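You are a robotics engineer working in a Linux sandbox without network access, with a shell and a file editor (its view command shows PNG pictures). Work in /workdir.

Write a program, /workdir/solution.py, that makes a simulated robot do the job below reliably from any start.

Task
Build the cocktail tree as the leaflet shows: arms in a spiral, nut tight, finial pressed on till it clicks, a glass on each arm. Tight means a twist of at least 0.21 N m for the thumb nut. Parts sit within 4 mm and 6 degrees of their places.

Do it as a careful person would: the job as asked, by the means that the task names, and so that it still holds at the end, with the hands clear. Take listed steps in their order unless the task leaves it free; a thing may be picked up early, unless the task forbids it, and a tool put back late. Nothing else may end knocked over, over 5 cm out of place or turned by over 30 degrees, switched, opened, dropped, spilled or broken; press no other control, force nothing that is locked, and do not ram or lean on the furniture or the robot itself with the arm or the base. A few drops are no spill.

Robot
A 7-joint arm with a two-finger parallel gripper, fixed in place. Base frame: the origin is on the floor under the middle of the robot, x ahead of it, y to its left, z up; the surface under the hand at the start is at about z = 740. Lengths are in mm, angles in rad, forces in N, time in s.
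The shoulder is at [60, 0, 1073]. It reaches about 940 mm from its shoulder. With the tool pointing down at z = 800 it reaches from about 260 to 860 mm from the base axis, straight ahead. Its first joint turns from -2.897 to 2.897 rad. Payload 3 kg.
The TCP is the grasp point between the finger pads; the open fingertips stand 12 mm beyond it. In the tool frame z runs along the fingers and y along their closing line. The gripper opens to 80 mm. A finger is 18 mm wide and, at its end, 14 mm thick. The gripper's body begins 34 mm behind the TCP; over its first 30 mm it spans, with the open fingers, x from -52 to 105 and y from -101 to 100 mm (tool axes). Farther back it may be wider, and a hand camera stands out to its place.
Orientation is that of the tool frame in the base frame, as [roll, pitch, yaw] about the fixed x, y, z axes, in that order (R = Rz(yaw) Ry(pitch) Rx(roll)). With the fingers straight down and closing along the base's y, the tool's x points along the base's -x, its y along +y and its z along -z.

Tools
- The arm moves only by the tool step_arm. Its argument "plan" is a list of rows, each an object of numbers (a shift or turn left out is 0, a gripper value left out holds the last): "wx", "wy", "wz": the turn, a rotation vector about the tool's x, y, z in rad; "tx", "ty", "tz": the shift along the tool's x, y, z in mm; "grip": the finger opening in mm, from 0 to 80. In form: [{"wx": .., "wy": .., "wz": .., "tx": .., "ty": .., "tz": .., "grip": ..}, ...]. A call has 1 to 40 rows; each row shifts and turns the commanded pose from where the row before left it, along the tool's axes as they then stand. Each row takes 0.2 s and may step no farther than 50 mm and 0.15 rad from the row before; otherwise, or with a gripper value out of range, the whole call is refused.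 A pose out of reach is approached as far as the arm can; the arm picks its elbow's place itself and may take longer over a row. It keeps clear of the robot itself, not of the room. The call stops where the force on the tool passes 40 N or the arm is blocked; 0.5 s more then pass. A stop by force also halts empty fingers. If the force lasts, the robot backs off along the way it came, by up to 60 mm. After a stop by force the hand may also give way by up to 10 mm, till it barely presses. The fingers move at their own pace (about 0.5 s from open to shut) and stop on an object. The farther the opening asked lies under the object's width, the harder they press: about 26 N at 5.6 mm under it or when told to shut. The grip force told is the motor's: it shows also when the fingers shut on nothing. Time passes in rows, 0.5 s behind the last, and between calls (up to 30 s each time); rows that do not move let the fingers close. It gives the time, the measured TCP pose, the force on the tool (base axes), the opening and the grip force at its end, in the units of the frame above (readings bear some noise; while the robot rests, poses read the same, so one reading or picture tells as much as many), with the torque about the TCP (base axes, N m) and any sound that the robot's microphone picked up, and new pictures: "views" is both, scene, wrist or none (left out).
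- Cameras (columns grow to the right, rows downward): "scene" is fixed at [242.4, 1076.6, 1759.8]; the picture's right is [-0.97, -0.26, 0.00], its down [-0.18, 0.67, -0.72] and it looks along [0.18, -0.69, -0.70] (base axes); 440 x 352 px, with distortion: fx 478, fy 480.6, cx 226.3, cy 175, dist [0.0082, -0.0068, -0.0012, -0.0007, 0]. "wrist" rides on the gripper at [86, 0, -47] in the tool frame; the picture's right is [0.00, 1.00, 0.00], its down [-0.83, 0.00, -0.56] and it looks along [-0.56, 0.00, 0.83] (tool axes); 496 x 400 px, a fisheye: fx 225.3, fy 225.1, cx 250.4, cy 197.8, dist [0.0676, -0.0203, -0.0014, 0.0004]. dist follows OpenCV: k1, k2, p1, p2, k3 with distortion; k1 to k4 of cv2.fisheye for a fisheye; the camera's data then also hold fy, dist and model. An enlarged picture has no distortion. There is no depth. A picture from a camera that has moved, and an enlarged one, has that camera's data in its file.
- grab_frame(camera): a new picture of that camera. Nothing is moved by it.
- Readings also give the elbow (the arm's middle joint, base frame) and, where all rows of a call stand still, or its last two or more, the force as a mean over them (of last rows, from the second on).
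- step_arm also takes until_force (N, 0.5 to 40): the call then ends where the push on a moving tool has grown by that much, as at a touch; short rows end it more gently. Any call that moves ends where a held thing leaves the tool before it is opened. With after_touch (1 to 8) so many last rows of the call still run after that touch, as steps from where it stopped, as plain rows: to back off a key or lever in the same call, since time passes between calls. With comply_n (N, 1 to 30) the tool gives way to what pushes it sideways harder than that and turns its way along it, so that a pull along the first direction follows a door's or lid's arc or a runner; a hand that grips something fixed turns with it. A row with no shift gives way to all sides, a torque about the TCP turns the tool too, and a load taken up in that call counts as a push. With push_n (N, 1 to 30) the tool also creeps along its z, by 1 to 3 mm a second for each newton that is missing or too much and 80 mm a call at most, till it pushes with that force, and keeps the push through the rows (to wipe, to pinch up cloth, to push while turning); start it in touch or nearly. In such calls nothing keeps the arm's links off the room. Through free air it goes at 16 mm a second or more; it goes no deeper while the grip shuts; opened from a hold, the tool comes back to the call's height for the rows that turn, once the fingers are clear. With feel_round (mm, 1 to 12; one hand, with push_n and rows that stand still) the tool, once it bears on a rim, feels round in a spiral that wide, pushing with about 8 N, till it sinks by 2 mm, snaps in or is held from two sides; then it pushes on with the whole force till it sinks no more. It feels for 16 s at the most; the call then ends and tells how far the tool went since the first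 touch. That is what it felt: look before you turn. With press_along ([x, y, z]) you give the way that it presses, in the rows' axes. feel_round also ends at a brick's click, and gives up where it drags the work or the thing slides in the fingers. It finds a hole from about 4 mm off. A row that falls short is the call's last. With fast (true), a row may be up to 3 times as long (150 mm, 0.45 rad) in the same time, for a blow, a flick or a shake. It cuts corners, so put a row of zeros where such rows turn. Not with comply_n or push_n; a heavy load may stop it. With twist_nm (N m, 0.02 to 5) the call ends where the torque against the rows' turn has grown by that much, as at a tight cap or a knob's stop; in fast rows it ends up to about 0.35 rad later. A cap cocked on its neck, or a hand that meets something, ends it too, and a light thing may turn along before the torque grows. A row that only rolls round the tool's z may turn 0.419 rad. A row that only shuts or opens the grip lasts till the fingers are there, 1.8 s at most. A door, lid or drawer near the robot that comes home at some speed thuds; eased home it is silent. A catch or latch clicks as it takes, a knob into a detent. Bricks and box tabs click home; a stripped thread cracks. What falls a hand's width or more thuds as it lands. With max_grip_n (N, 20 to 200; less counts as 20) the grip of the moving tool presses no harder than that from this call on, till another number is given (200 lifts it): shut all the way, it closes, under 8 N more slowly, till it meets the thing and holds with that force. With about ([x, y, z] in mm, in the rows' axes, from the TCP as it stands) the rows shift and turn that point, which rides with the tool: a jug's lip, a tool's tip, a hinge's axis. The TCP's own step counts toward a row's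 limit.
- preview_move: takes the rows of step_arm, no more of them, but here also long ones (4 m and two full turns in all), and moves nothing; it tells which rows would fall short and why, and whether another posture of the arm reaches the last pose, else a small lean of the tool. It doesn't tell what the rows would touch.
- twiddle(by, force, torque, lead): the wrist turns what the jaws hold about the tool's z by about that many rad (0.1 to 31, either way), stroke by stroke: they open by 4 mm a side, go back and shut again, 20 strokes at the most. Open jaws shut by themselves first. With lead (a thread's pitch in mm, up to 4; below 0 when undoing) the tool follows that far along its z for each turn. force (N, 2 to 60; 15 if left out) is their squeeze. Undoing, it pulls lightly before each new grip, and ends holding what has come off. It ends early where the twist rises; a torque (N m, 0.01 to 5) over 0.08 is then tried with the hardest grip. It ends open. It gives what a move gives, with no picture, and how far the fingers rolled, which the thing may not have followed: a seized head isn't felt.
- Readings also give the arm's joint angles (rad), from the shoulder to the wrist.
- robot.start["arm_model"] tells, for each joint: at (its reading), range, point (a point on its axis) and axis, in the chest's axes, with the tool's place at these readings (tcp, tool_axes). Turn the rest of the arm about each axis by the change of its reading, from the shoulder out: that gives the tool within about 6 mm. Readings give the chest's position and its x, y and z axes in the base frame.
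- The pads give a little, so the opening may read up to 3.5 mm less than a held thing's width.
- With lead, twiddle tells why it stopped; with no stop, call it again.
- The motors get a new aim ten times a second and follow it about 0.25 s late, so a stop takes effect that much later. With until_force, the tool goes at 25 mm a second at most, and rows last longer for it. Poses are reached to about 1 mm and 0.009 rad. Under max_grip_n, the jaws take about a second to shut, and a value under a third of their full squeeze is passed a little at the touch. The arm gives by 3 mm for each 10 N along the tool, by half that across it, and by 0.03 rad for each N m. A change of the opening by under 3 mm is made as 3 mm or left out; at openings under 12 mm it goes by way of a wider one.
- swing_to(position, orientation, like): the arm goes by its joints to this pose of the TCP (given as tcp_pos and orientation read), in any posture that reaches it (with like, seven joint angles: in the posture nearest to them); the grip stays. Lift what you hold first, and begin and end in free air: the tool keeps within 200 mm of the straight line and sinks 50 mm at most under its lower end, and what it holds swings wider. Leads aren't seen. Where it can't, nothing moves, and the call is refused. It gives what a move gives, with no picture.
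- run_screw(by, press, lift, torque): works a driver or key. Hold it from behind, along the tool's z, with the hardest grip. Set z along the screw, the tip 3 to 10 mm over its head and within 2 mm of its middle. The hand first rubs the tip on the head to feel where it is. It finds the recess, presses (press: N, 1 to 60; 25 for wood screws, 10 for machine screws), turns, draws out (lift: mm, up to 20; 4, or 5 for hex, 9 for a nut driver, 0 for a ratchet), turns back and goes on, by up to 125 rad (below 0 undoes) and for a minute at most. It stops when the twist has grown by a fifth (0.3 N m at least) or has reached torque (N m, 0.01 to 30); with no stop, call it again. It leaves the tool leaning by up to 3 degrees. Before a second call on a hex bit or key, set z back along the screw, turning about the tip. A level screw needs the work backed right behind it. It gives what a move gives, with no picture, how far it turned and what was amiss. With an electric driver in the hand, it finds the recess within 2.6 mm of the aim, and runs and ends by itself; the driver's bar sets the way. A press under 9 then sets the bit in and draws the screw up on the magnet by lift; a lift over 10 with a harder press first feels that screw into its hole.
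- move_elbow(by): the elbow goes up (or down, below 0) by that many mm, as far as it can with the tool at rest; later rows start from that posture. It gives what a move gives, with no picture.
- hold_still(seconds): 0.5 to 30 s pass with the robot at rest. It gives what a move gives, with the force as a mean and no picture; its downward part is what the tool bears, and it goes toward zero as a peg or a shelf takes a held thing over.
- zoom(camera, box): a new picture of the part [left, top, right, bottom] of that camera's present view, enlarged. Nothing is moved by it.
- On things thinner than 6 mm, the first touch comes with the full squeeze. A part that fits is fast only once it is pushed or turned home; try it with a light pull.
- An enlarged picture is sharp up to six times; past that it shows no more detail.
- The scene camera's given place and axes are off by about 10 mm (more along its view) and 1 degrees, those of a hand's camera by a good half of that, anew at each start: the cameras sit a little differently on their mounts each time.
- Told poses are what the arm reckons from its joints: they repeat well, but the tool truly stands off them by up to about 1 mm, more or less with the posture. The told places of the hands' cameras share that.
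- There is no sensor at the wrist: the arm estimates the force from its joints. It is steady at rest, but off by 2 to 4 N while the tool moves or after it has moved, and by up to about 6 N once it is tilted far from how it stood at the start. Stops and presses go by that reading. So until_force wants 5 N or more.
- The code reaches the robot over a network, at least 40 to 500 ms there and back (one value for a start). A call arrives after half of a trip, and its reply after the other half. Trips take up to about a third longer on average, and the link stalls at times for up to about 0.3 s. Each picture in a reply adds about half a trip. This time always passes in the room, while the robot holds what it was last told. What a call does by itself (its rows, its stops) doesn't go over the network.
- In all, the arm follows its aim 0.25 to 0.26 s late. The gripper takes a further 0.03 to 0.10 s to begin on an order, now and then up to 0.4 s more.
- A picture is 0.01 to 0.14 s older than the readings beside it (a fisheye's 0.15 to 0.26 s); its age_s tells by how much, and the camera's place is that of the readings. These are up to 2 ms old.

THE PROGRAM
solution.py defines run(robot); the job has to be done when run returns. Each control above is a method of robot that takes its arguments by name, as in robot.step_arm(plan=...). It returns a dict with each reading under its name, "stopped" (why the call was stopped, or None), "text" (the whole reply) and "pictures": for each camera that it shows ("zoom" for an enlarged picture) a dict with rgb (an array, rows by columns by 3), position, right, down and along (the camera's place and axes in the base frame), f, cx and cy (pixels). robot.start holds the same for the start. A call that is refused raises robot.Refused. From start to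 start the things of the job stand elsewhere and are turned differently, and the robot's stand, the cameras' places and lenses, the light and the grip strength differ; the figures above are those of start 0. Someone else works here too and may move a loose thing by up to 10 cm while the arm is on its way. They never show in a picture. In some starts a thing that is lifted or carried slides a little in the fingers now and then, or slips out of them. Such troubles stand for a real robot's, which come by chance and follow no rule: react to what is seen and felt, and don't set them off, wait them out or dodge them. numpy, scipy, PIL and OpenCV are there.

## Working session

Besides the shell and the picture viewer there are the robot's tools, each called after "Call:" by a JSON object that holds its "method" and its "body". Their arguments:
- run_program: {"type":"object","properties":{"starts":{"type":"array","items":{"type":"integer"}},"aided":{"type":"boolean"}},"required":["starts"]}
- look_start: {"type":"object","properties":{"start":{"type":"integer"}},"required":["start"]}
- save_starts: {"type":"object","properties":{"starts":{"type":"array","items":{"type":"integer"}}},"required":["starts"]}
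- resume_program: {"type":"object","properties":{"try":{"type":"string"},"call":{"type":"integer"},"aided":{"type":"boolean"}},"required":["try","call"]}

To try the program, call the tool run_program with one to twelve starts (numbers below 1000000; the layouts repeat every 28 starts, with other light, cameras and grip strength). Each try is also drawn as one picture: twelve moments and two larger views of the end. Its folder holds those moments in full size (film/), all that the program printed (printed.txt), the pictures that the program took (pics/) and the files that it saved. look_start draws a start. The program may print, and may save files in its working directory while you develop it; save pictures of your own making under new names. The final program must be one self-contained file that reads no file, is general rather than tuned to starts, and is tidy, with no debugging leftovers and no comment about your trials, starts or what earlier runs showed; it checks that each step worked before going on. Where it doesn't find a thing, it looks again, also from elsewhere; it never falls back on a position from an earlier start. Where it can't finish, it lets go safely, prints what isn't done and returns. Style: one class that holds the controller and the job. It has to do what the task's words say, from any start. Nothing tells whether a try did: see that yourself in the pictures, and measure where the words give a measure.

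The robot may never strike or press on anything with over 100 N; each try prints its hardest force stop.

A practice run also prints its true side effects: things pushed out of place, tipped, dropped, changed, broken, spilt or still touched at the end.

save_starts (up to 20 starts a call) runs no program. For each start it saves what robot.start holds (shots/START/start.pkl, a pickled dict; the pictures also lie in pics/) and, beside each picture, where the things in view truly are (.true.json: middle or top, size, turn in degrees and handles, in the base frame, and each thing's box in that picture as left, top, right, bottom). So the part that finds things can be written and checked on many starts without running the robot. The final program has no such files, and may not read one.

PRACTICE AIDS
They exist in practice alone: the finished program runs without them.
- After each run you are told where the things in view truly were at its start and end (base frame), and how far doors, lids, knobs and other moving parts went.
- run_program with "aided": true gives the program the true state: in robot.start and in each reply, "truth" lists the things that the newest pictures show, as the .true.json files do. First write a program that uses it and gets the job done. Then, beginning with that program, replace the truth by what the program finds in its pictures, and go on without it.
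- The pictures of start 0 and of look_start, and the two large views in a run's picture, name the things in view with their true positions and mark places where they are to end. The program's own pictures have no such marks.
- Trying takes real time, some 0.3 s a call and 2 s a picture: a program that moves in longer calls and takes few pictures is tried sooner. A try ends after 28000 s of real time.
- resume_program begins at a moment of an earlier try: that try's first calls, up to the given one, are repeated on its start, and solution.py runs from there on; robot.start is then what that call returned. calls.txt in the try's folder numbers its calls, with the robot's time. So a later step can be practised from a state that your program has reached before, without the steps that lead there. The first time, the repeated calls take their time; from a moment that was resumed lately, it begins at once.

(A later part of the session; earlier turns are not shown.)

Call:
{"method": "run_program", "body": {"starts": [0,1,2,3,9,17]}}

```text
start 0: the program ran to its end; ended at 47 s after 27 calls; force stops 0; side effects: none; picture: runs/010_start0/film.png
truly, at the start (base frame, mm): tree arm middle [506.0, 488.0, 746.0], turned -107.0 degrees; banded shooter glass middle [408.0, -235.0, 768.0], turned 66.0 degrees; tree spacer middle [352.0, -143.0, 747.0], turned -42.0 degrees; tree arm middle [495.0, 315.0, 746.0], turned -116.0 degrees; banded shooter glass middle [647.0, -388.0, 768.0], turned -94.0 degrees; tree spacer middle [307.0, -76.0, 747.0], turned 42.0 degrees; tree arm middle [384.0, 93.0, 746.0], turned -125.0 degrees; banded shooter glass middle [384.0, -351.0, 768.0], turned 40.0 degrees; tree spacer middle [331.0, -35.0, 747.0],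 turned 144.0 degrees; tree arm middle [654.0, 409.0, 746.0], turned -37.0 degrees; banded shooter glass middle [539.0, -375.0, 768.0], turned 145.0 degrees; tree spacer middle [516.0, -447.0, 747.0], turned 134.0 degrees; tree arm middle [746.0, 257.0, 746.0], turned 17.0 degrees; banded shooter glass middle [643.0, -538.0, 768.0], turned -81.0 degrees; tree spacer middle [573.0, -313.0, 747.0], turned 126.0 degrees; tree arm middle [655.0, 105.0, 746.0], turned 52.0 degrees
truly, at the end (base frame, mm): tree arm middle [506.0, 488.0, 746.0], turned -107.0 degrees; banded shooter glass middle [408.0, -235.0, 768.0], turned 66.0 degrees; tree spacer middle [352.0, -143.0, 747.0], turned -42.0 degrees; tree arm middle [495.0, 315.0, 746.0], turned -116.0 degrees; banded shooter glass middle [647.0, -388.0, 768.0], turned -94.0 degrees; tree spacer middle [307.0, -76.0, 747.0], turned 42.0 degrees; tree arm middle [384.0, 93.0, 746.0], turned -125.0 degrees; banded shooter glass middle [384.0, -351.0, 768.0], turned 40.0 degrees; tree spacer middle [331.0, -35.0, 747.0], turned 144.0 degrees; tree arm middle [654.0, 409.0, 746.0], turned -37.0 degrees; banded shooter glass middle [539.0, -375.0, 768.0], turned 145.0 degrees; tree spacer middle [516.0, -447.0, 747.0], turned 134.0 degrees; tree arm middle [746.0, 257.0, 746.0], turned 17.0 degrees; banded shooter glass middle [643.0, -538.0, 768.0], turned -81.0 degrees; tree spacer middle [573.0, -313.0, 747.0], turned 126.0 degrees; tree arm middle [655.0, 105.0, 746.0], turned 52.0 degrees

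start 1: the program ran to its end; ended at 36 s after 26 calls; force stops 0; side effects: none; picture: runs/010_start1/film.png
truly, at the start (base frame, mm): tree arm middle [103.0, 677.0, 746.0], turned -120.0 degrees; banded shooter glass middle [586.0, 174.0, 768.0], turned 108.0 degrees; tree spacer middle [483.0, 76.0, 747.0], turned 26.0 degrees; tree arm middle [225.0, 385.0, 746.0], turned 8.0 degrees; banded shooter glass middle [570.0, 88.0, 768.0], turned 24.0 degrees; tree spacer middle [507.0, 217.0, 747.0], turned -118.0 degrees; tree arm middle [343.0, 495.0, 746.0], turned 17.0 degrees; banded shooter glass middle [823.0, 198.0, 768.0], turned -6.0 degrees; tree spacer middle [266.0, 252.0, 747.0], turned -24.0 degrees; tree arm middle [280.0, 841.0, 746.0], turned 158.0 degrees; banded shooter glass middle [675.0, 2.0, 768.0], turned 122.0 degrees; tree spacer middle [531.0, -114.0, 747.0], turned 178.0 degrees; tree arm middle [307.0, 623.0, 746.0], turned 108.0 degrees; banded shooter glass middle [687.0, 141.0, 768.0], turned 170.0 degrees; tree spacer middle [490.0, 15.0, 747.0], turned 74.0 degrees; tree arm middle [421.0, 618.0, 746.0], turned 95.0 degrees
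truly, at the end (base frame, mm): tree arm middle [103.0, 677.0, 746.0], turned -120.0 degrees; banded shooter glass middle [586.0, 174.0, 768.0], turned 108.0 degrees; tree spacer middle [483.0, 76.0, 747.0], turned 26.0 degrees; tree arm middle [225.0, 385.0, 746.0], turned 8.0 degrees; banded shooter glass middle [570.0, 88.0, 768.0], turned 24.0 degrees; tree spacer middle [507.0, 217.0, 747.0], turned -118.0 degrees; tree arm middle [343.0, 495.0, 746.0], turned 17.0 degrees; banded shooter glass middle [823.0, 198.0, 768.0], turned -6.0 degrees; tree spacer middle [266.0, 252.0, 747.0], turned -24.0 degrees; tree arm middle [280.0, 841.0, 746.0], turned 158.0 degrees; banded shooter glass middle [675.0, 2.0, 768.0], turned 122.0 degrees; tree spacer middle [531.0, -114.0, 747.0], turned 178.0 degrees; tree arm middle [307.0, 623.0, 746.0], turned 108.0 degrees; banded shooter glass middle [687.0, 141.0, 768.0], turned 170.0 degrees; tree spacer middle [490.0, 15.0, 747.0], turned 74.0 degrees; tree arm middle [421.0, 618.0, 746.0], turned 95.0 degrees

start 2: the program ran to its end; ended at 39 s after 27 calls; force stops 0; side effects: none; picture: runs/010_start2/film.png
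truly, at the start (base frame, mm): tree arm middle [530.0, 480.0, 746.0], turned -15.0 degrees; banded shooter glass middle [603.0, -254.0, 768.0], turned 72.0 degrees; tree spacer middle [519.0, -314.0, 747.0], turned -63.0 degrees; tree arm middle [458.0, 348.0, 746.0], turned 8.0 degrees; banded shooter glass middle [549.0, -149.0, 768.0], turned 34.0 degrees; tree spacer middle [337.0, -178.0, 747.0], turned 40.0 degrees; tree arm middle [403.0, 217.0, 746.0], turned -61.0 degrees; banded shooter glass middle [471.0, -269.0, 768.0], turned 145.0 degrees; tree spacer middle [350.0, -111.0, 747.0], turned -159.0 degrees; tree arm middle [681.0, 555.0, 746.0], turned 104.0 degrees; banded shooter glass middle [709.0, -369.0, 768.0], turned -120.0 degrees; tree spacer middle [436.0, -322.0, 747.0], turned 36.0 degrees; tree arm middle [660.0, 388.0, 746.0], turned -22.0 degrees; banded shooter glass middle [335.0, -337.0, 768.0], turned 154.0 degrees; tree spacer middle [395.0, 2.0, 747.0], turned 55.0 degrees; tree arm middle [607.0, 234.0, 746.0], turned 127.0 degrees
truly, at the end (base frame, mm): banded shooter glass middle [603.0, -254.0, 768.0], turned 72.0 degrees; tree spacer middle [519.0, -314.0, 747.0], turned -63.0 degrees; banded shooter glass middle [549.0, -149.0, 768.0], turned 34.0 degrees; tree spacer middle [337.0, -178.0, 747.0], turned 40.0 degrees; tree arm middle [403.0, 217.0, 746.0], turned -61.0 degrees; banded shooter glass middle [471.0, -269.0, 768.0], turned 145.0 degrees; tree spacer middle [350.0, -111.0, 747.0], turned -159.0 degrees; banded shooter glass middle [709.0, -369.0, 768.0], turned -120.0 degrees; tree spacer middle [436.0, -322.0, 747.0], turned 36.0 degrees; banded shooter glass middle [335.0, -337.0, 768.0], turned 154.0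 degrees; tree spacer middle [395.0, 2.0, 747.0], turned 55.0 degrees; tree arm middle [607.0, 234.0, 746.0], turned 127.0 degrees; banded shooter glass middle [459.0, -55.0, 768.0], turned 120.0 degrees; thumb nut middle [367.0, 94.0, 747.0], turned -171.0 degrees; peach finial middle [325.0, -44.0, 754.0], turned -158.0 degrees

start 3: the program ran to its end; ended at 37 s after 27 calls; force stops 0; side effects: none; picture: runs/010_start3/film.png
truly, at the start (base frame, mm): tree arm middle [854.0, 46.0, 746.0], turned -10.0 degrees; banded shooter glass middle [342.0, -307.0, 768.0], turned 28.0 degrees; tree spacer middle [255.0, -265.0, 747.0], turned 170.0 degrees; tree arm middle [761.0, -133.0, 746.0], turned 74.0 degrees; banded shooter glass middle [348.0, -518.0, 768.0], turned 70.0 degrees; tree spacer middle [84.0, -371.0, 747.0], turned -133.0 degrees; tree arm middle [666.0, -72.0, 746.0], turned 94.0 degrees; banded shooter glass middle [356.0, -636.0, 768.0], turned 65.0 degrees; tree spacer middle [286.0, -188.0, 747.0], turned -76.0 degrees; tree arm middle [884.0, -169.0, 746.0], turned -20.0 degrees; banded shooter glass middle [194.0, -622.0, 768.0], turned 56.0 degrees; tree spacer middle [448.0, -109.0, 747.0], turned -20.0 degrees; tree arm middle [549.0, -102.0, 746.0], turned 71.0 degrees; banded shooter glass middle [311.0, -409.0, 768.0], turned 93.0 degrees; tree spacer middle [38.0, -338.0, 747.0], turned 170.0 degrees; tree arm middle [817.0, -296.0, 746.0], turned 23.0 degrees
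truly, at the end (base frame, mm): tree arm middle [854.0, 46.0, 746.0], turned -10.0 degrees; banded shooter glass middle [342.0, -307.0, 768.0], turned 28.0 degrees; tree spacer middle [255.0, -265.0, 747.0], turned 170.0 degrees; tree arm middle [761.0, -133.0, 746.0], turned 74.0 degrees; banded shooter glass middle [348.0, -518.0, 768.0], turned 70.0 degrees; tree spacer middle [84.0, -371.0, 747.0], turned -133.0 degrees; tree arm middle [666.0, -72.0, 746.0], turned 94.0 degrees; banded shooter glass middle [356.0, -636.0, 768.0], turned 65.0 degrees; tree spacer middle [286.0, -188.0, 747.0], turned -76.0 degrees; tree arm middle [884.0, -169.0, 746.0], turned -20.0 degrees; banded shooter glass middle [194.0, -622.0, 768.0], turned 56.0 degrees; tree spacer middle [448.0, -109.0, 747.0], turned -20.0 degrees; tree arm middle [549.0, -102.0, 746.0], turned 71.0 degrees; banded shooter glass middle [311.0, -409.0, 768.0], turned 93.0 degrees; tree spacer middle [38.0, -338.0, 747.0], turned 170.0 degrees; tree arm middle [817.0, -296.0, 746.0], turned 23.0 degrees

start 9: the program ran to its end; ended at 39 s after 27 calls; force stops 0; side effects: none; picture: runs/010_start9/film.png
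truly, at the start (base frame, mm): tree arm middle [529.0, 526.0, 746.0], turned -70.0 degrees; banded shooter glass middle [431.0, -273.0, 768.0], turned -121.0 degrees; tree spacer middle [630.0, 161.0, 747.0], turned 132.0 degrees; tree arm middle [445.0, 285.0, 746.0], turned -36.0 degrees; banded shooter glass middle [459.0, -124.0, 768.0], turned 155.0 degrees; tree spacer middle [634.0, -253.0, 747.0], turned 65.0 degrees; tree arm middle [398.0, 199.0, 746.0], turned 136.0 degrees; banded shooter glass middle [352.0, -453.0, 768.0], turned -129.0 degrees; tree spacer middle [227.0, -193.0, 747.0], turned -16.0 degrees; tree arm middle [804.0, 375.0, 746.0], turned -28.0 degrees; banded shooter glass middle [373.0, -146.0, 768.0], turned -61.0 degrees; tree spacer middle [391.0, -41.0, 747.0], turned -83.0 degrees; tree arm middle [629.0, 359.0, 746.0], turned -16.0 degrees; banded shooter glass middle [644.0, -360.0, 768.0], turned 35.0 degrees; tree spacer middle [561.0, -409.0, 747.0], turned -177.0 degrees; tree arm middle [571.0, 312.0, 746.0], turned -38.0 degrees
truly, at the end (base frame, mm): tree arm middle [529.0, 526.0, 746.0], turned -70.0 degrees; banded shooter glass middle [431.0, -273.0, 768.0], turned -121.0 degrees; tree spacer middle [630.0, 161.0, 747.0], turned 132.0 degrees; tree arm middle [445.0, 285.0, 746.0], turned -36.0 degrees; banded shooter glass middle [459.0, -124.0, 768.0], turned 155.0 degrees; tree spacer middle [634.0, -253.0, 747.0], turned 65.0 degrees; tree arm middle [398.0, 199.0, 746.0], turned 136.0 degrees; banded shooter glass middle [352.0, -453.0, 768.0], turned -129.0 degrees; tree spacer middle [227.0, -193.0, 747.0], turned -16.0 degrees; tree arm middle [804.0, 375.0, 746.0], turned -28.0 degrees; banded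 shooter glass middle [373.0, -146.0, 768.0], turned -61.0 degrees; tree spacer middle [391.0, -41.0, 747.0], turned -83.0 degrees; tree arm middle [629.0, 359.0, 746.0], turned -16.0 degrees; banded shooter glass middle [644.0, -360.0, 768.0], turned 35.0 degrees; tree spacer middle [561.0, -409.0, 747.0], turned -177.0 degrees; tree arm middle [571.0, 312.0, 746.0], turned -38.0 degrees

start 17: the program ran to its end; ended at 32 s after 26 calls; force stops 0; side effects: none; picture: runs/010_start17/film.png
truly, at the start (base frame, mm): tree arm middle [163.0, 692.0, 746.0], turned -165.0 degrees; banded shooter glass middle [731.0, 86.0, 768.0], turned 117.0 degrees; tree spacer middle [507.0, 206.0, 747.0], turned -138.0 degrees; tree arm middle [296.0, 341.0, 746.0], turned 14.0 degrees; banded shooter glass middle [425.0, 178.0, 768.0], turned -4.0 degrees; tree spacer middle [589.0, 22.0, 747.0], turned 8.0 degrees; tree arm middle [196.0, 521.0, 746.0], turned -15.0 degrees; banded shooter glass middle [659.0, -53.0, 768.0], turned -71.0 degrees; tree spacer middle [706.0, 200.0, 747.0], turned 125.0 degrees; tree arm middle [473.0, 776.0, 746.0], turned -175.0 degrees; banded shooter glass middle [521.0, 147.0, 768.0], turned -80.0 degrees; tree spacer middle [492.0, 59.0, 747.0], turned 87.0 degrees; tree arm middle [400.0, 629.0, 746.0], turned 15.0 degrees; banded shooter glass middle [637.0, 160.0, 768.0], turned 10.0 degrees; tree spacer middle [775.0, 170.0, 747.0], turned 152.0 degrees; tree arm middle [397.0, 495.0, 746.0], turned 164.0 degrees
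truly, at the end (base frame, mm): tree arm middle [163.0, 692.0, 746.0], turned -165.0 degrees; banded shooter glass middle [731.0, 86.0, 768.0], turned 117.0 degrees; tree spacer middle [507.0, 206.0, 747.0], turned -138.0 degrees; tree arm middle [296.0, 341.0, 746.0], turned 14.0 degrees; banded shooter glass middle [425.0, 178.0, 768.0], turned -4.0 degrees; tree spacer middle [589.0, 22.0, 747.0], turned 8.0 degrees; tree arm middle [196.0, 521.0, 746.0], turned -15.0 degrees; banded shooter glass middle [659.0, -53.0, 768.0], turned -71.0 degrees; tree spacer middle [706.0, 200.0, 747.0], turned 125.0 degrees; tree arm middle [473.0, 776.0, 746.0], turned -175.0 degrees; banded shooter glass middle [521.0, 147.0, 768.0], turned -80.0 degrees; tree spacer middle [492.0, 59.0, 747.0], turned 87.0 degrees; tree arm middle [400.0, 629.0, 746.0], turned 15.0 degrees; banded shooter glass middle [637.0, 160.0, 768.0], turned 10.0 degrees; tree spacer middle [775.0, 170.0, 747.0], turned 152.0 degrees; tree arm middle [397.0, 495.0, 746.0], turned 164.0 degrees
```

```bash
cd /workdir && ls -la . src dev runs && cat src/a_geom.py src/b_fit.py
```

```text
.:
total 68
drwxr-xr-x  9 agent agent  4096 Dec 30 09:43 .
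drwxr-xr-x 22 root  root   4096 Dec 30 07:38 ..
drwxr-xr-x  2 agent agent  4096 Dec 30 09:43 dev
-rw-r--r--  1 agent agent   732 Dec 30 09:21 mont.py
drwxr-xr-x  2 agent agent  4096 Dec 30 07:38 pics
drwxr-xr-x 16 agent agent  4096 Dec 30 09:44 runs
drwxr-xr-x 22 agent agent  4096 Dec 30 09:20 shots
-rw-r--r--  1 agent agent 22693 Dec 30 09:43 solution.py
drwxr-xr-x  2 agent agent  4096 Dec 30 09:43 src
drwxr-xr-x  3 agent agent  4096 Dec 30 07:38 start0
-rw-r--r--  1 agent agent   343 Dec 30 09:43 t.py
drwxr-xr-x  2 agent agent  4096 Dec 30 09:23 v

dev:
total 32
drwxr-xr-x 2 agent agent 4096 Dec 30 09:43 .
drwxr-xr-x 9 agent agent 4096 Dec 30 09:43 ..
-rw-r--r-- 1 agent agent 3021 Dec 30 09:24 base.py
-rw-r--r-- 1 agent agent 1118 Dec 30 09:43 collect.py
-rw-r--r-- 1 agent agent 3339 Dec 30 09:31 exp.py
-rw-r--r-- 1 agent agent 1340 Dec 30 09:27 meas.py
-rw-r--r-- 1 agent agent  755 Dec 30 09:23 mt.py
-rw-r--r-- 1 agent agent 2080 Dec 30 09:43 tl.py

runs:
total 64
drwxr-xr-x 16 agent agent 4096 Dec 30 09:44 .
drwxr-xr-x  9 agent agent 4096 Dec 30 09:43 ..
drwxr-xr-x  3 agent agent 4096 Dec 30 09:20 002_start1
drwxr-xr-x  4 agent agent 4096 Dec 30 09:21 003_start0
drwxr-xr-x  4 agent agent 4096 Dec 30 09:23 004_start0
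drwxr-xr-x  4 agent agent 4096 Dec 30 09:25 005_start0
drwxr-xr-x  4 agent agent 4096 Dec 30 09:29 006_start0
drwxr-xr-x  4 agent agent 4096 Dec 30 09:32 007_start0
drwxr-xr-x  4 agent agent 4096 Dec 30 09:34 008_start0
drwxr-xr-x  4 agent agent 4096 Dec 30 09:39 009_start0
drwxr-xr-x  4 agent agent 4096 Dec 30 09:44 010_start0
drwxr-xr-x  4 agent agent 4096 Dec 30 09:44 010_start1
drwxr-xr-x  4 agent agent 4096 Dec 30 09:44 010_start17
drwxr-xr-x  4 agent agent 4096 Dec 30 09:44 010_start2
drwxr-xr-x  4 agent agent 4096 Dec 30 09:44 010_start3
drwxr-xr-x  4 agent agent 4096 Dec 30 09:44 010_start9

src:
total 40
drwxr-xr-x 2 agent agent 4096 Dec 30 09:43 .
drwxr-xr-x 9 agent agent 4096 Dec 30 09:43 ..
-rw-r--r-- 1 agent agent 4697 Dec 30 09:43 a_geom.py
-rw-r--r-- 1 agent agent 8902 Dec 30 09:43 b_fit.py
-rw-r--r-- 1 agent agent 2722 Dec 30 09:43 c_map.py
-rw-r--r-- 1 agent agent 5254 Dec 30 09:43 e_ctl.py
"""Builds the cocktail tree with the hand camera as the only eye.

Lengths are in mm and angles in rad, in the base frame. A hand pose is a TCP
position, a yaw (the way the hand camera faces) and a tilt (above 0 the
fingers lean that way, below 0 they lean towards the camera).
"""
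from types import SimpleNamespace as Record

import cv2
import numpy as np
from scipy import ndimage
from scipy.spatial.transform import Rotation

PI = np.pi
UP = np.array([0.0, 0.0, 1.0])
SHOULDER = np.array([60.0, 0.0, 1073.0])
TABLE = 740.0
CAMERA_PLACE = np.array([85.8, 0.0, -47.05])
CAMERA_AXES = np.array([[0, 1, 0], [-0.82705, 0, -0.56213], [-0.56213, 0, 0.82705]]).T

# The kit. Heights on the tree are given above the table.
FOOT_RADIUS, FOOT_EDGE = 65.0, 8.0
POLE_FLATS, HEX_TOP, STUD_FOOT, STUD_TOP, STUD_RADIUS = 12.0, 166.0, 170.0, 198.0, 4.0
COLLAR_TOP = 28.0
ARM_HEIGHT, ARM_SPAN, HUB_RADIUS, CUP_RADIUS, BAR_HALF = 12.0, 90.0, 13.5, 23.0, 3.5
SPACER_HEIGHT, SPACER_RADIUS, SPACER_BORE = 14.0, 11.8, 7.3
NUT_HEIGHT, NUT_RADIUS, NUT_BORE = 14.0, 14.8, 4.3
GLASS_HEIGHT, GLASS_RADIUS = 56.0, 23.5
LEVELS = 6


# ---------------------------------------------------------------- geometry

def heading(angle):
    """The level unit vector at an angle, or an array of them."""
    return np.stack([np.cos(angle), np.sin(angle), np.zeros_like(angle, float)], axis=-1)


def bearing(vector):
    return np.arctan2(vector[1], vector[0])


def wrap(angle, period=2 * PI):
    return (angle + period / 2) % period - period / 2


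def at_height(point, z):
    return np.array([point[0], point[1], z], float)


def apart(a, b):
    """The level distance between points."""
    return np.linalg.norm(np.asarray(a)[..., :2] - np.asarray(b)[..., :2], axis=-1)


def turn(rotvec):
    return Rotation.from_rotvec(rotvec).as_matrix()


def hand_axes(yaw, tilt):
    return turn(yaw * UP) @ turn([0, -tilt, 0]) @ np.diag([-1.0, 1.0, -1.0])


def read_axes(reply):
    return Rotation.from_euler("xyz", reply["orientation"]).as_matrix()


# ------------------------------------------------------------------ camera

def picture_axes(picture):
    return Rotation.from_matrix(np.column_stack([picture[k] for k in ("right", "down", "along")])).as_matrix()


def fisheye_radius(angle, k):
    square = angle * angle
    return angle * (1 + square * (k[0] + square * (k[1] + square * (k[2] + square * k[3]))))


def project(view, points):
    """The pixels at which base-frame points show."""
    local = (points - view.eye) @ view.axes
    if view.dist is None:
        scale = 1 / np.maximum(local[..., 2], 1e-3)
    else:
        off = np.maximum(np.hypot(local[..., 0], local[..., 1]), 1e-9)
        scale = fisheye_radius(np.minimum(np.arctan2(off, local[..., 2]), 1.5), view.dist) / off
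    return local[..., :2] * scale[..., None] * view.focus + view.centre


def sample(image, pixels):
    """Image values at an array of pixels; NaN outside of the picture."""
    flat = pixels.reshape(-1, 2).astype(np.float32)
    count = len(flat)
    flat = np.concatenate([flat, np.zeros((-count % 1024, 2), np.float32)]).reshape(-1, 1024, 2)
    values = cv2.remap(image, flat, None, cv2.INTER_LINEAR, borderMode=cv2.BORDER_CONSTANT, borderValue=[np.nan] * 4)
    return values.reshape(-1, *image.shape[2:])[:count].reshape(pixels.shape[:-1] + image.shape[2:])


def behind_hand(view, points, slack=3.0):
    """Which points the fingers or the hand's body hide from the camera."""
    eye = (view.eye - view.tcp) @ view.tool
    ray = (points - view.eye) @ view.tool
    ray = np.where(np.abs(ray) < 1e-6, 1e-6, ray)
    half = view.gap / 2
    boxes = [([-22, -101, -100], [22, 101, -34])]
    for side in (-1, 1):
        for inner, outer, back, tip in ((0, 14, -8, 12), (10, 27, -34, -8)):
            across = sorted((side * (half + inner), side * (half + outer)))
            boxes.append(([-9, across[0], back], [9, across[1], tip]))
    hidden = np.zeros(points.shape[:-1], bool)
    for low, high in boxes:
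        a, b = (np.array(low) - slack - eye) / ray, (np.array(high) + slack - eye) / ray
        enter, leave = np.minimum(a, b).max(-1), np.maximum(a, b).min(-1)
        hidden |= (enter < leave) & (enter > 0) & (enter < 1)
    return hidden


def tints(rgb):
    """Redness and blueness against green, and brightness, all logarithmic."""
    level = np.log(rgb + 6.0)
    return np.stack([level[..., 0] - level[..., 1], level[..., 2] - level[..., 1], level[..., 1]], axis=-1)


def table_tint(rgb):
    tint = tints(cv2.blur(rgb.astype(np.float32), (5, 5))).reshape(-1, 3)
    greenness = -np.maximum(tint[:, 0], tint[:, 1])
    return np.median(tint[greenness > 0.6 * np.percentile(greenness, 97)], axis=0)


# ---------------------------------------------------------------- outlines
# An outline gives the edges of a part that an eye sees, as rows of a point and
# the edge's direction there. All is in the part's frame: z up from its foot.

def ring(radius, z, x=0.0, count=48):
    angle = np.arange(count) * 2 * PI / count
    return np.hstack([radius * heading(angle) + [x, 0, z], heading(angle + PI / 2)])


def line(a, b, count):
    a, b = np.array(a, float), np.array(b, float)
    points = a + (b - a) * ((np.arange(count) + 0.5) / count)[:, None]
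    return np.hstack([points, np.tile((b - a) / np.linalg.norm(b - a), (count, 1))])


def polygon(radius, z, sides, first, count):
    corners = radius * heading(first + np.arange(sides + 1) * 2 * PI / sides) + z * UP
    return np.vstack([line(a, b, count) for a, b in zip(corners, corners[1:])])


def facing(edges, eye):
    """For the points of a ring or polygon, whether the wall there faces the eye."""
    return np.sum(np.cross(edges[:, 3:], UP) * (eye - edges[:, :3]), axis=1) > 0


def flanks(profile, eye, count, x=0.0):
    """The two side silhouettes of a turned shape, given as (radius, z) pairs."""
    eye = eye - [x, 0, 0]
    edges = [np.zeros((0, 6))]
    for (r0, z0), (r1, z1) in zip(profile, profile[1:]):
        cosine = (r0 + (r1 - r0) / (z1 - z0) * (eye[2] - z0)) / max(np.hypot(eye[0], eye[1]), 1e-6)
        if abs(cosine) < 0.95:
            for side in (-1, 1):
                out = heading(bearing(eye) + side * np.arccos(cosine))
                edges.append(line(r0 * out + [x, 0, z0], r1 * out + [x, 0, z1], count))
    return np.vstack(edges)


def foot_outline(eye):
    rim = ring(FOOT_RADIUS, FOOT_EDGE, count=90)
    return rim[~facing(rim, eye)]


def stud_outline(eye, bare=22.0):
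    return np.vstack([ring(STUD_RADIUS - 1, STUD_TOP, count=20),
                      flanks([(STUD_RADIUS, STUD_TOP - bare), (STUD_RADIUS, STUD_TOP - 2)], eye, 14)])


def hexagon_outline(eye):
    corner = POLE_FLATS / np.sqrt(3)
    edges = polygon(corner, HEX_TOP, 6, PI / 6, 6)
    stud = np.linspace(STUD_FOOT, STUD_TOP, 15)[:, None, None] * UP
    sight = eye - edges[:, :3]
    crossing = edges[:, :3] + sight * ((stud[..., 2] - HEX_TOP) / sight[:, 2])[..., None]
    return edges[(apart(crossing, stud) > STUD_RADIUS + 0.5).all(0)]


# ------------------------------------------------------------ edge fitting

def posed(origin, axes, change):
    """A pose shifted along and turned about its own axes by six numbers, or by rows of six."""
    change = np.asarray(change, float)
    return origin + change[..., :3] @ axes.T, axes @ turn(change[..., 3:])


def mounted(view, mount):
    """The view with the camera off its told place by the six numbers of mount."""
    eye, axes = posed(*view.told, mount)
    return Record(**{**vars(view), "eye": eye, "axes": axes})


def seen_edges(view, outline, origin, axes):
    edges = outline((view.eye - origin) @ axes)
    return edges[~behind_hand(view, origin + edges[:, :3] @ axes.T, 0.0)]


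def edge_pixels(view, edges, origin, axes):
    """Pixels and normals in the picture of edges at a pose, or at a stack of poses."""
    axes = np.swapaxes(axes, -1, -2)
    points = origin[..., None, :] + edges[:, :3] @ axes
    pixels = project(view, points)
    along = project(view, points + 0.1 * edges[:, 3:] @ axes) - pixels
    along /= np.linalg.norm(along, axis=-1, keepdims=True) + 1e-9
    return pixels, along[..., ::-1] * [1, -1]


def pixels_per_mm(view, point):
    return np.linalg.norm(np.diff(project(view, np.array([point, point + view.axes[:, 0]])), axis=0))


def edge_scores(view, edges, origins, axes, blur):
    """How well the edges lie on contrast at each of many poses, from 0 to 1."""
    sigma = max(1.0, blur * pixels_per_mm(view, origins[0] + axes[0] @ edges[:, :3].mean(0)))
    tone = cv2.GaussianBlur(view.tone, (0, 0), sigma)
    pixels, normals = edge_pixels(view, edges, origins, axes)
    steps = [sample(cv2.Sobel(tone, cv2.CV_32F, *order) * (sigma / 3), pixels) for order in ((1, 0), (0, 1))]
    across = np.linalg.norm(steps[0] * normals[..., :1] + steps[1] * normals[..., 1:], axis=-1)
    along = np.linalg.norm(steps[0] * normals[..., 1:] - steps[1] * normals[..., :1], axis=-1)
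    return np.nan_to_num((across - along).clip(0) / (across + 0.8)).mean(-1)


def nearest_contrast(view, pixels, normals, reach):
    """Along each normal, the offset in pixels and the strength of the likeliest edge."""
    steps = np.arange(-np.ceil(reach) - 2, np.ceil(reach) + 3)
    tone = sample(view.tone, pixels[:, None] + steps[:, None] * normals[:, None])
    slope = np.nan_to_num(np.linalg.norm(tone[:, 2:] - tone[:, :-2], axis=-1))
    left, middle, right = slope[:, :-2], slope[:, 1:-1], slope[:, 2:]
    merit = np.sqrt(middle) * ((middle >= left) & (middle > right)) * np.exp(-0.5 * (steps[2:-2] / reach) ** 2)
    rows, best = np.arange(len(pixels)), merit.argmax(1)
    left, middle, right = left[rows, best], middle[rows, best], right[rows, best]
    shift = 0.5 * (right - left) / np.maximum(2 * middle - left - right, 1e-6)
    return steps[2:-2][best] + shift.clip(-0.5, 0.5), middle * (merit[rows, best] > 0)


def fit_edges(scene, start, spread, reaches):
    """Fits numbers so that outlines lie on edges in pictures.

    scene(numbers) lists (view, outline, origin, axes). The numbers are expected within
    spread of 0, and edges are sought within each of the reaches in turn. Gives the
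    numbers and, for each item of the scene, the share of its outline that was found.
    """
    numbers, spread = np.array(start, float), np.array(spread, float)
    for reach in reaches:
        items = scene(numbers)
        nudged = [scene(numbers + 1e-3 * row) for row in np.diag(spread)]
        slopes, misses, weights, scales = [], [], [], []
        for i, (view, outline, origin, axes) in enumerate(items):
            edges = seen_edges(view, outline, origin, axes)
            if len(edges) < 4:
                return numbers, np.zeros(len(items))
            scale = pixels_per_mm(view, origin + axes @ edges[:, :3].mean(0))
            pixels, normals = edge_pixels(view, edges, origin, axes)
            offset, strength = nearest_contrast(view, pixels, normals, max(reach * scale, 2.0))
            moved = [project(n[i][0], n[i][2] + edges[:, :3] @ n[i][3].T) - pixels for n in nudged]
            slopes.append(np.column_stack([np.sum(m * normals, axis=1) for m in moved]) * 1e3 / scale)
            misses.append(offset / scale)
            weights.append(strength ** 2 / (strength ** 2 + 0.09))
            scales.append(np.full(len(edges), max(reach / 3, 0.6 / scale)))
        bounds = np.cumsum([len(m) for m in misses])[:-1]
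        slopes, misses, weights, scales = map(np.concatenate, (slopes, misses, weights, scales))
        step = np.zeros(len(numbers))
        for width in (3, 2, 1, 1):
            weight = weights / (1 + ((misses - slopes @ step) / (width * scales)) ** 2) / (3 * scales) ** 2
            normal = slopes.T @ (slopes * weight[:, None]) + np.eye(len(numbers))
            step = np.linalg.solve(normal, slopes.T @ (weight * misses) - numbers / spread)
        numbers = numbers + step * spread
    found = weights * (np.abs(misses - slopes @ step) < 2 * scales)
    return numbers, np.array([part.mean() for part in np.split(found, bounds)])


def locate(views, outline, origin, axes, ranges, step=1.0, lever=25.0):
    """Finds a part near a pose: a grid search, then a fit.

    ranges tells how far the part may be shifted along and turned about its own axes; those
    below a step are only fitted. Gives its origin, its axes and the share of edges found.
    """
    ranges = np.array(ranges, float)
    counts = np.floor(ranges / np.repeat([step, step / lever], 3)).astype(int)
    grid = np.stack(np.meshgrid(*[np.linspace(-r, r, 2 * n + 1) if n else [0.0]
                                  for r, n in zip(ranges, counts)], indexing="ij"), axis=-1).reshape(-1, 6)
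    scores = np.zeros(len(grid))
    for view in views:
        edges = seen_edges(view, outline, origin, axes)
        if len(edges) < 4:
            return Record(origin=origin, axes=axes, share=0.0)
        scores += edge_scores(view, edges, *posed(origin, axes, grid), 0.5 * step)
    fits = []
    for _ in range(3):
        start = grid[scores.argmax()]
        change, shares = fit_edges(lambda c: [(v, outline, *posed(origin, axes, c)) for v in views], start,
                                   np.maximum(ranges, 1e-5), [1.2 * step, 0.8 * step, 0.6, 0.45, 0.45])
        fits.append((shares.mean(), change))
        scores[np.abs((grid - start) * np.repeat([1, lever], 3)).max(1) < 1.6 * step] = -1
        if scores.max() <= 0:
            break
    share, change = max(fits, key=lambda fit: fit[0])
    origin, axes = posed(origin, axes, change)
    return Record(origin=origin, axes=axes, share=share)
```

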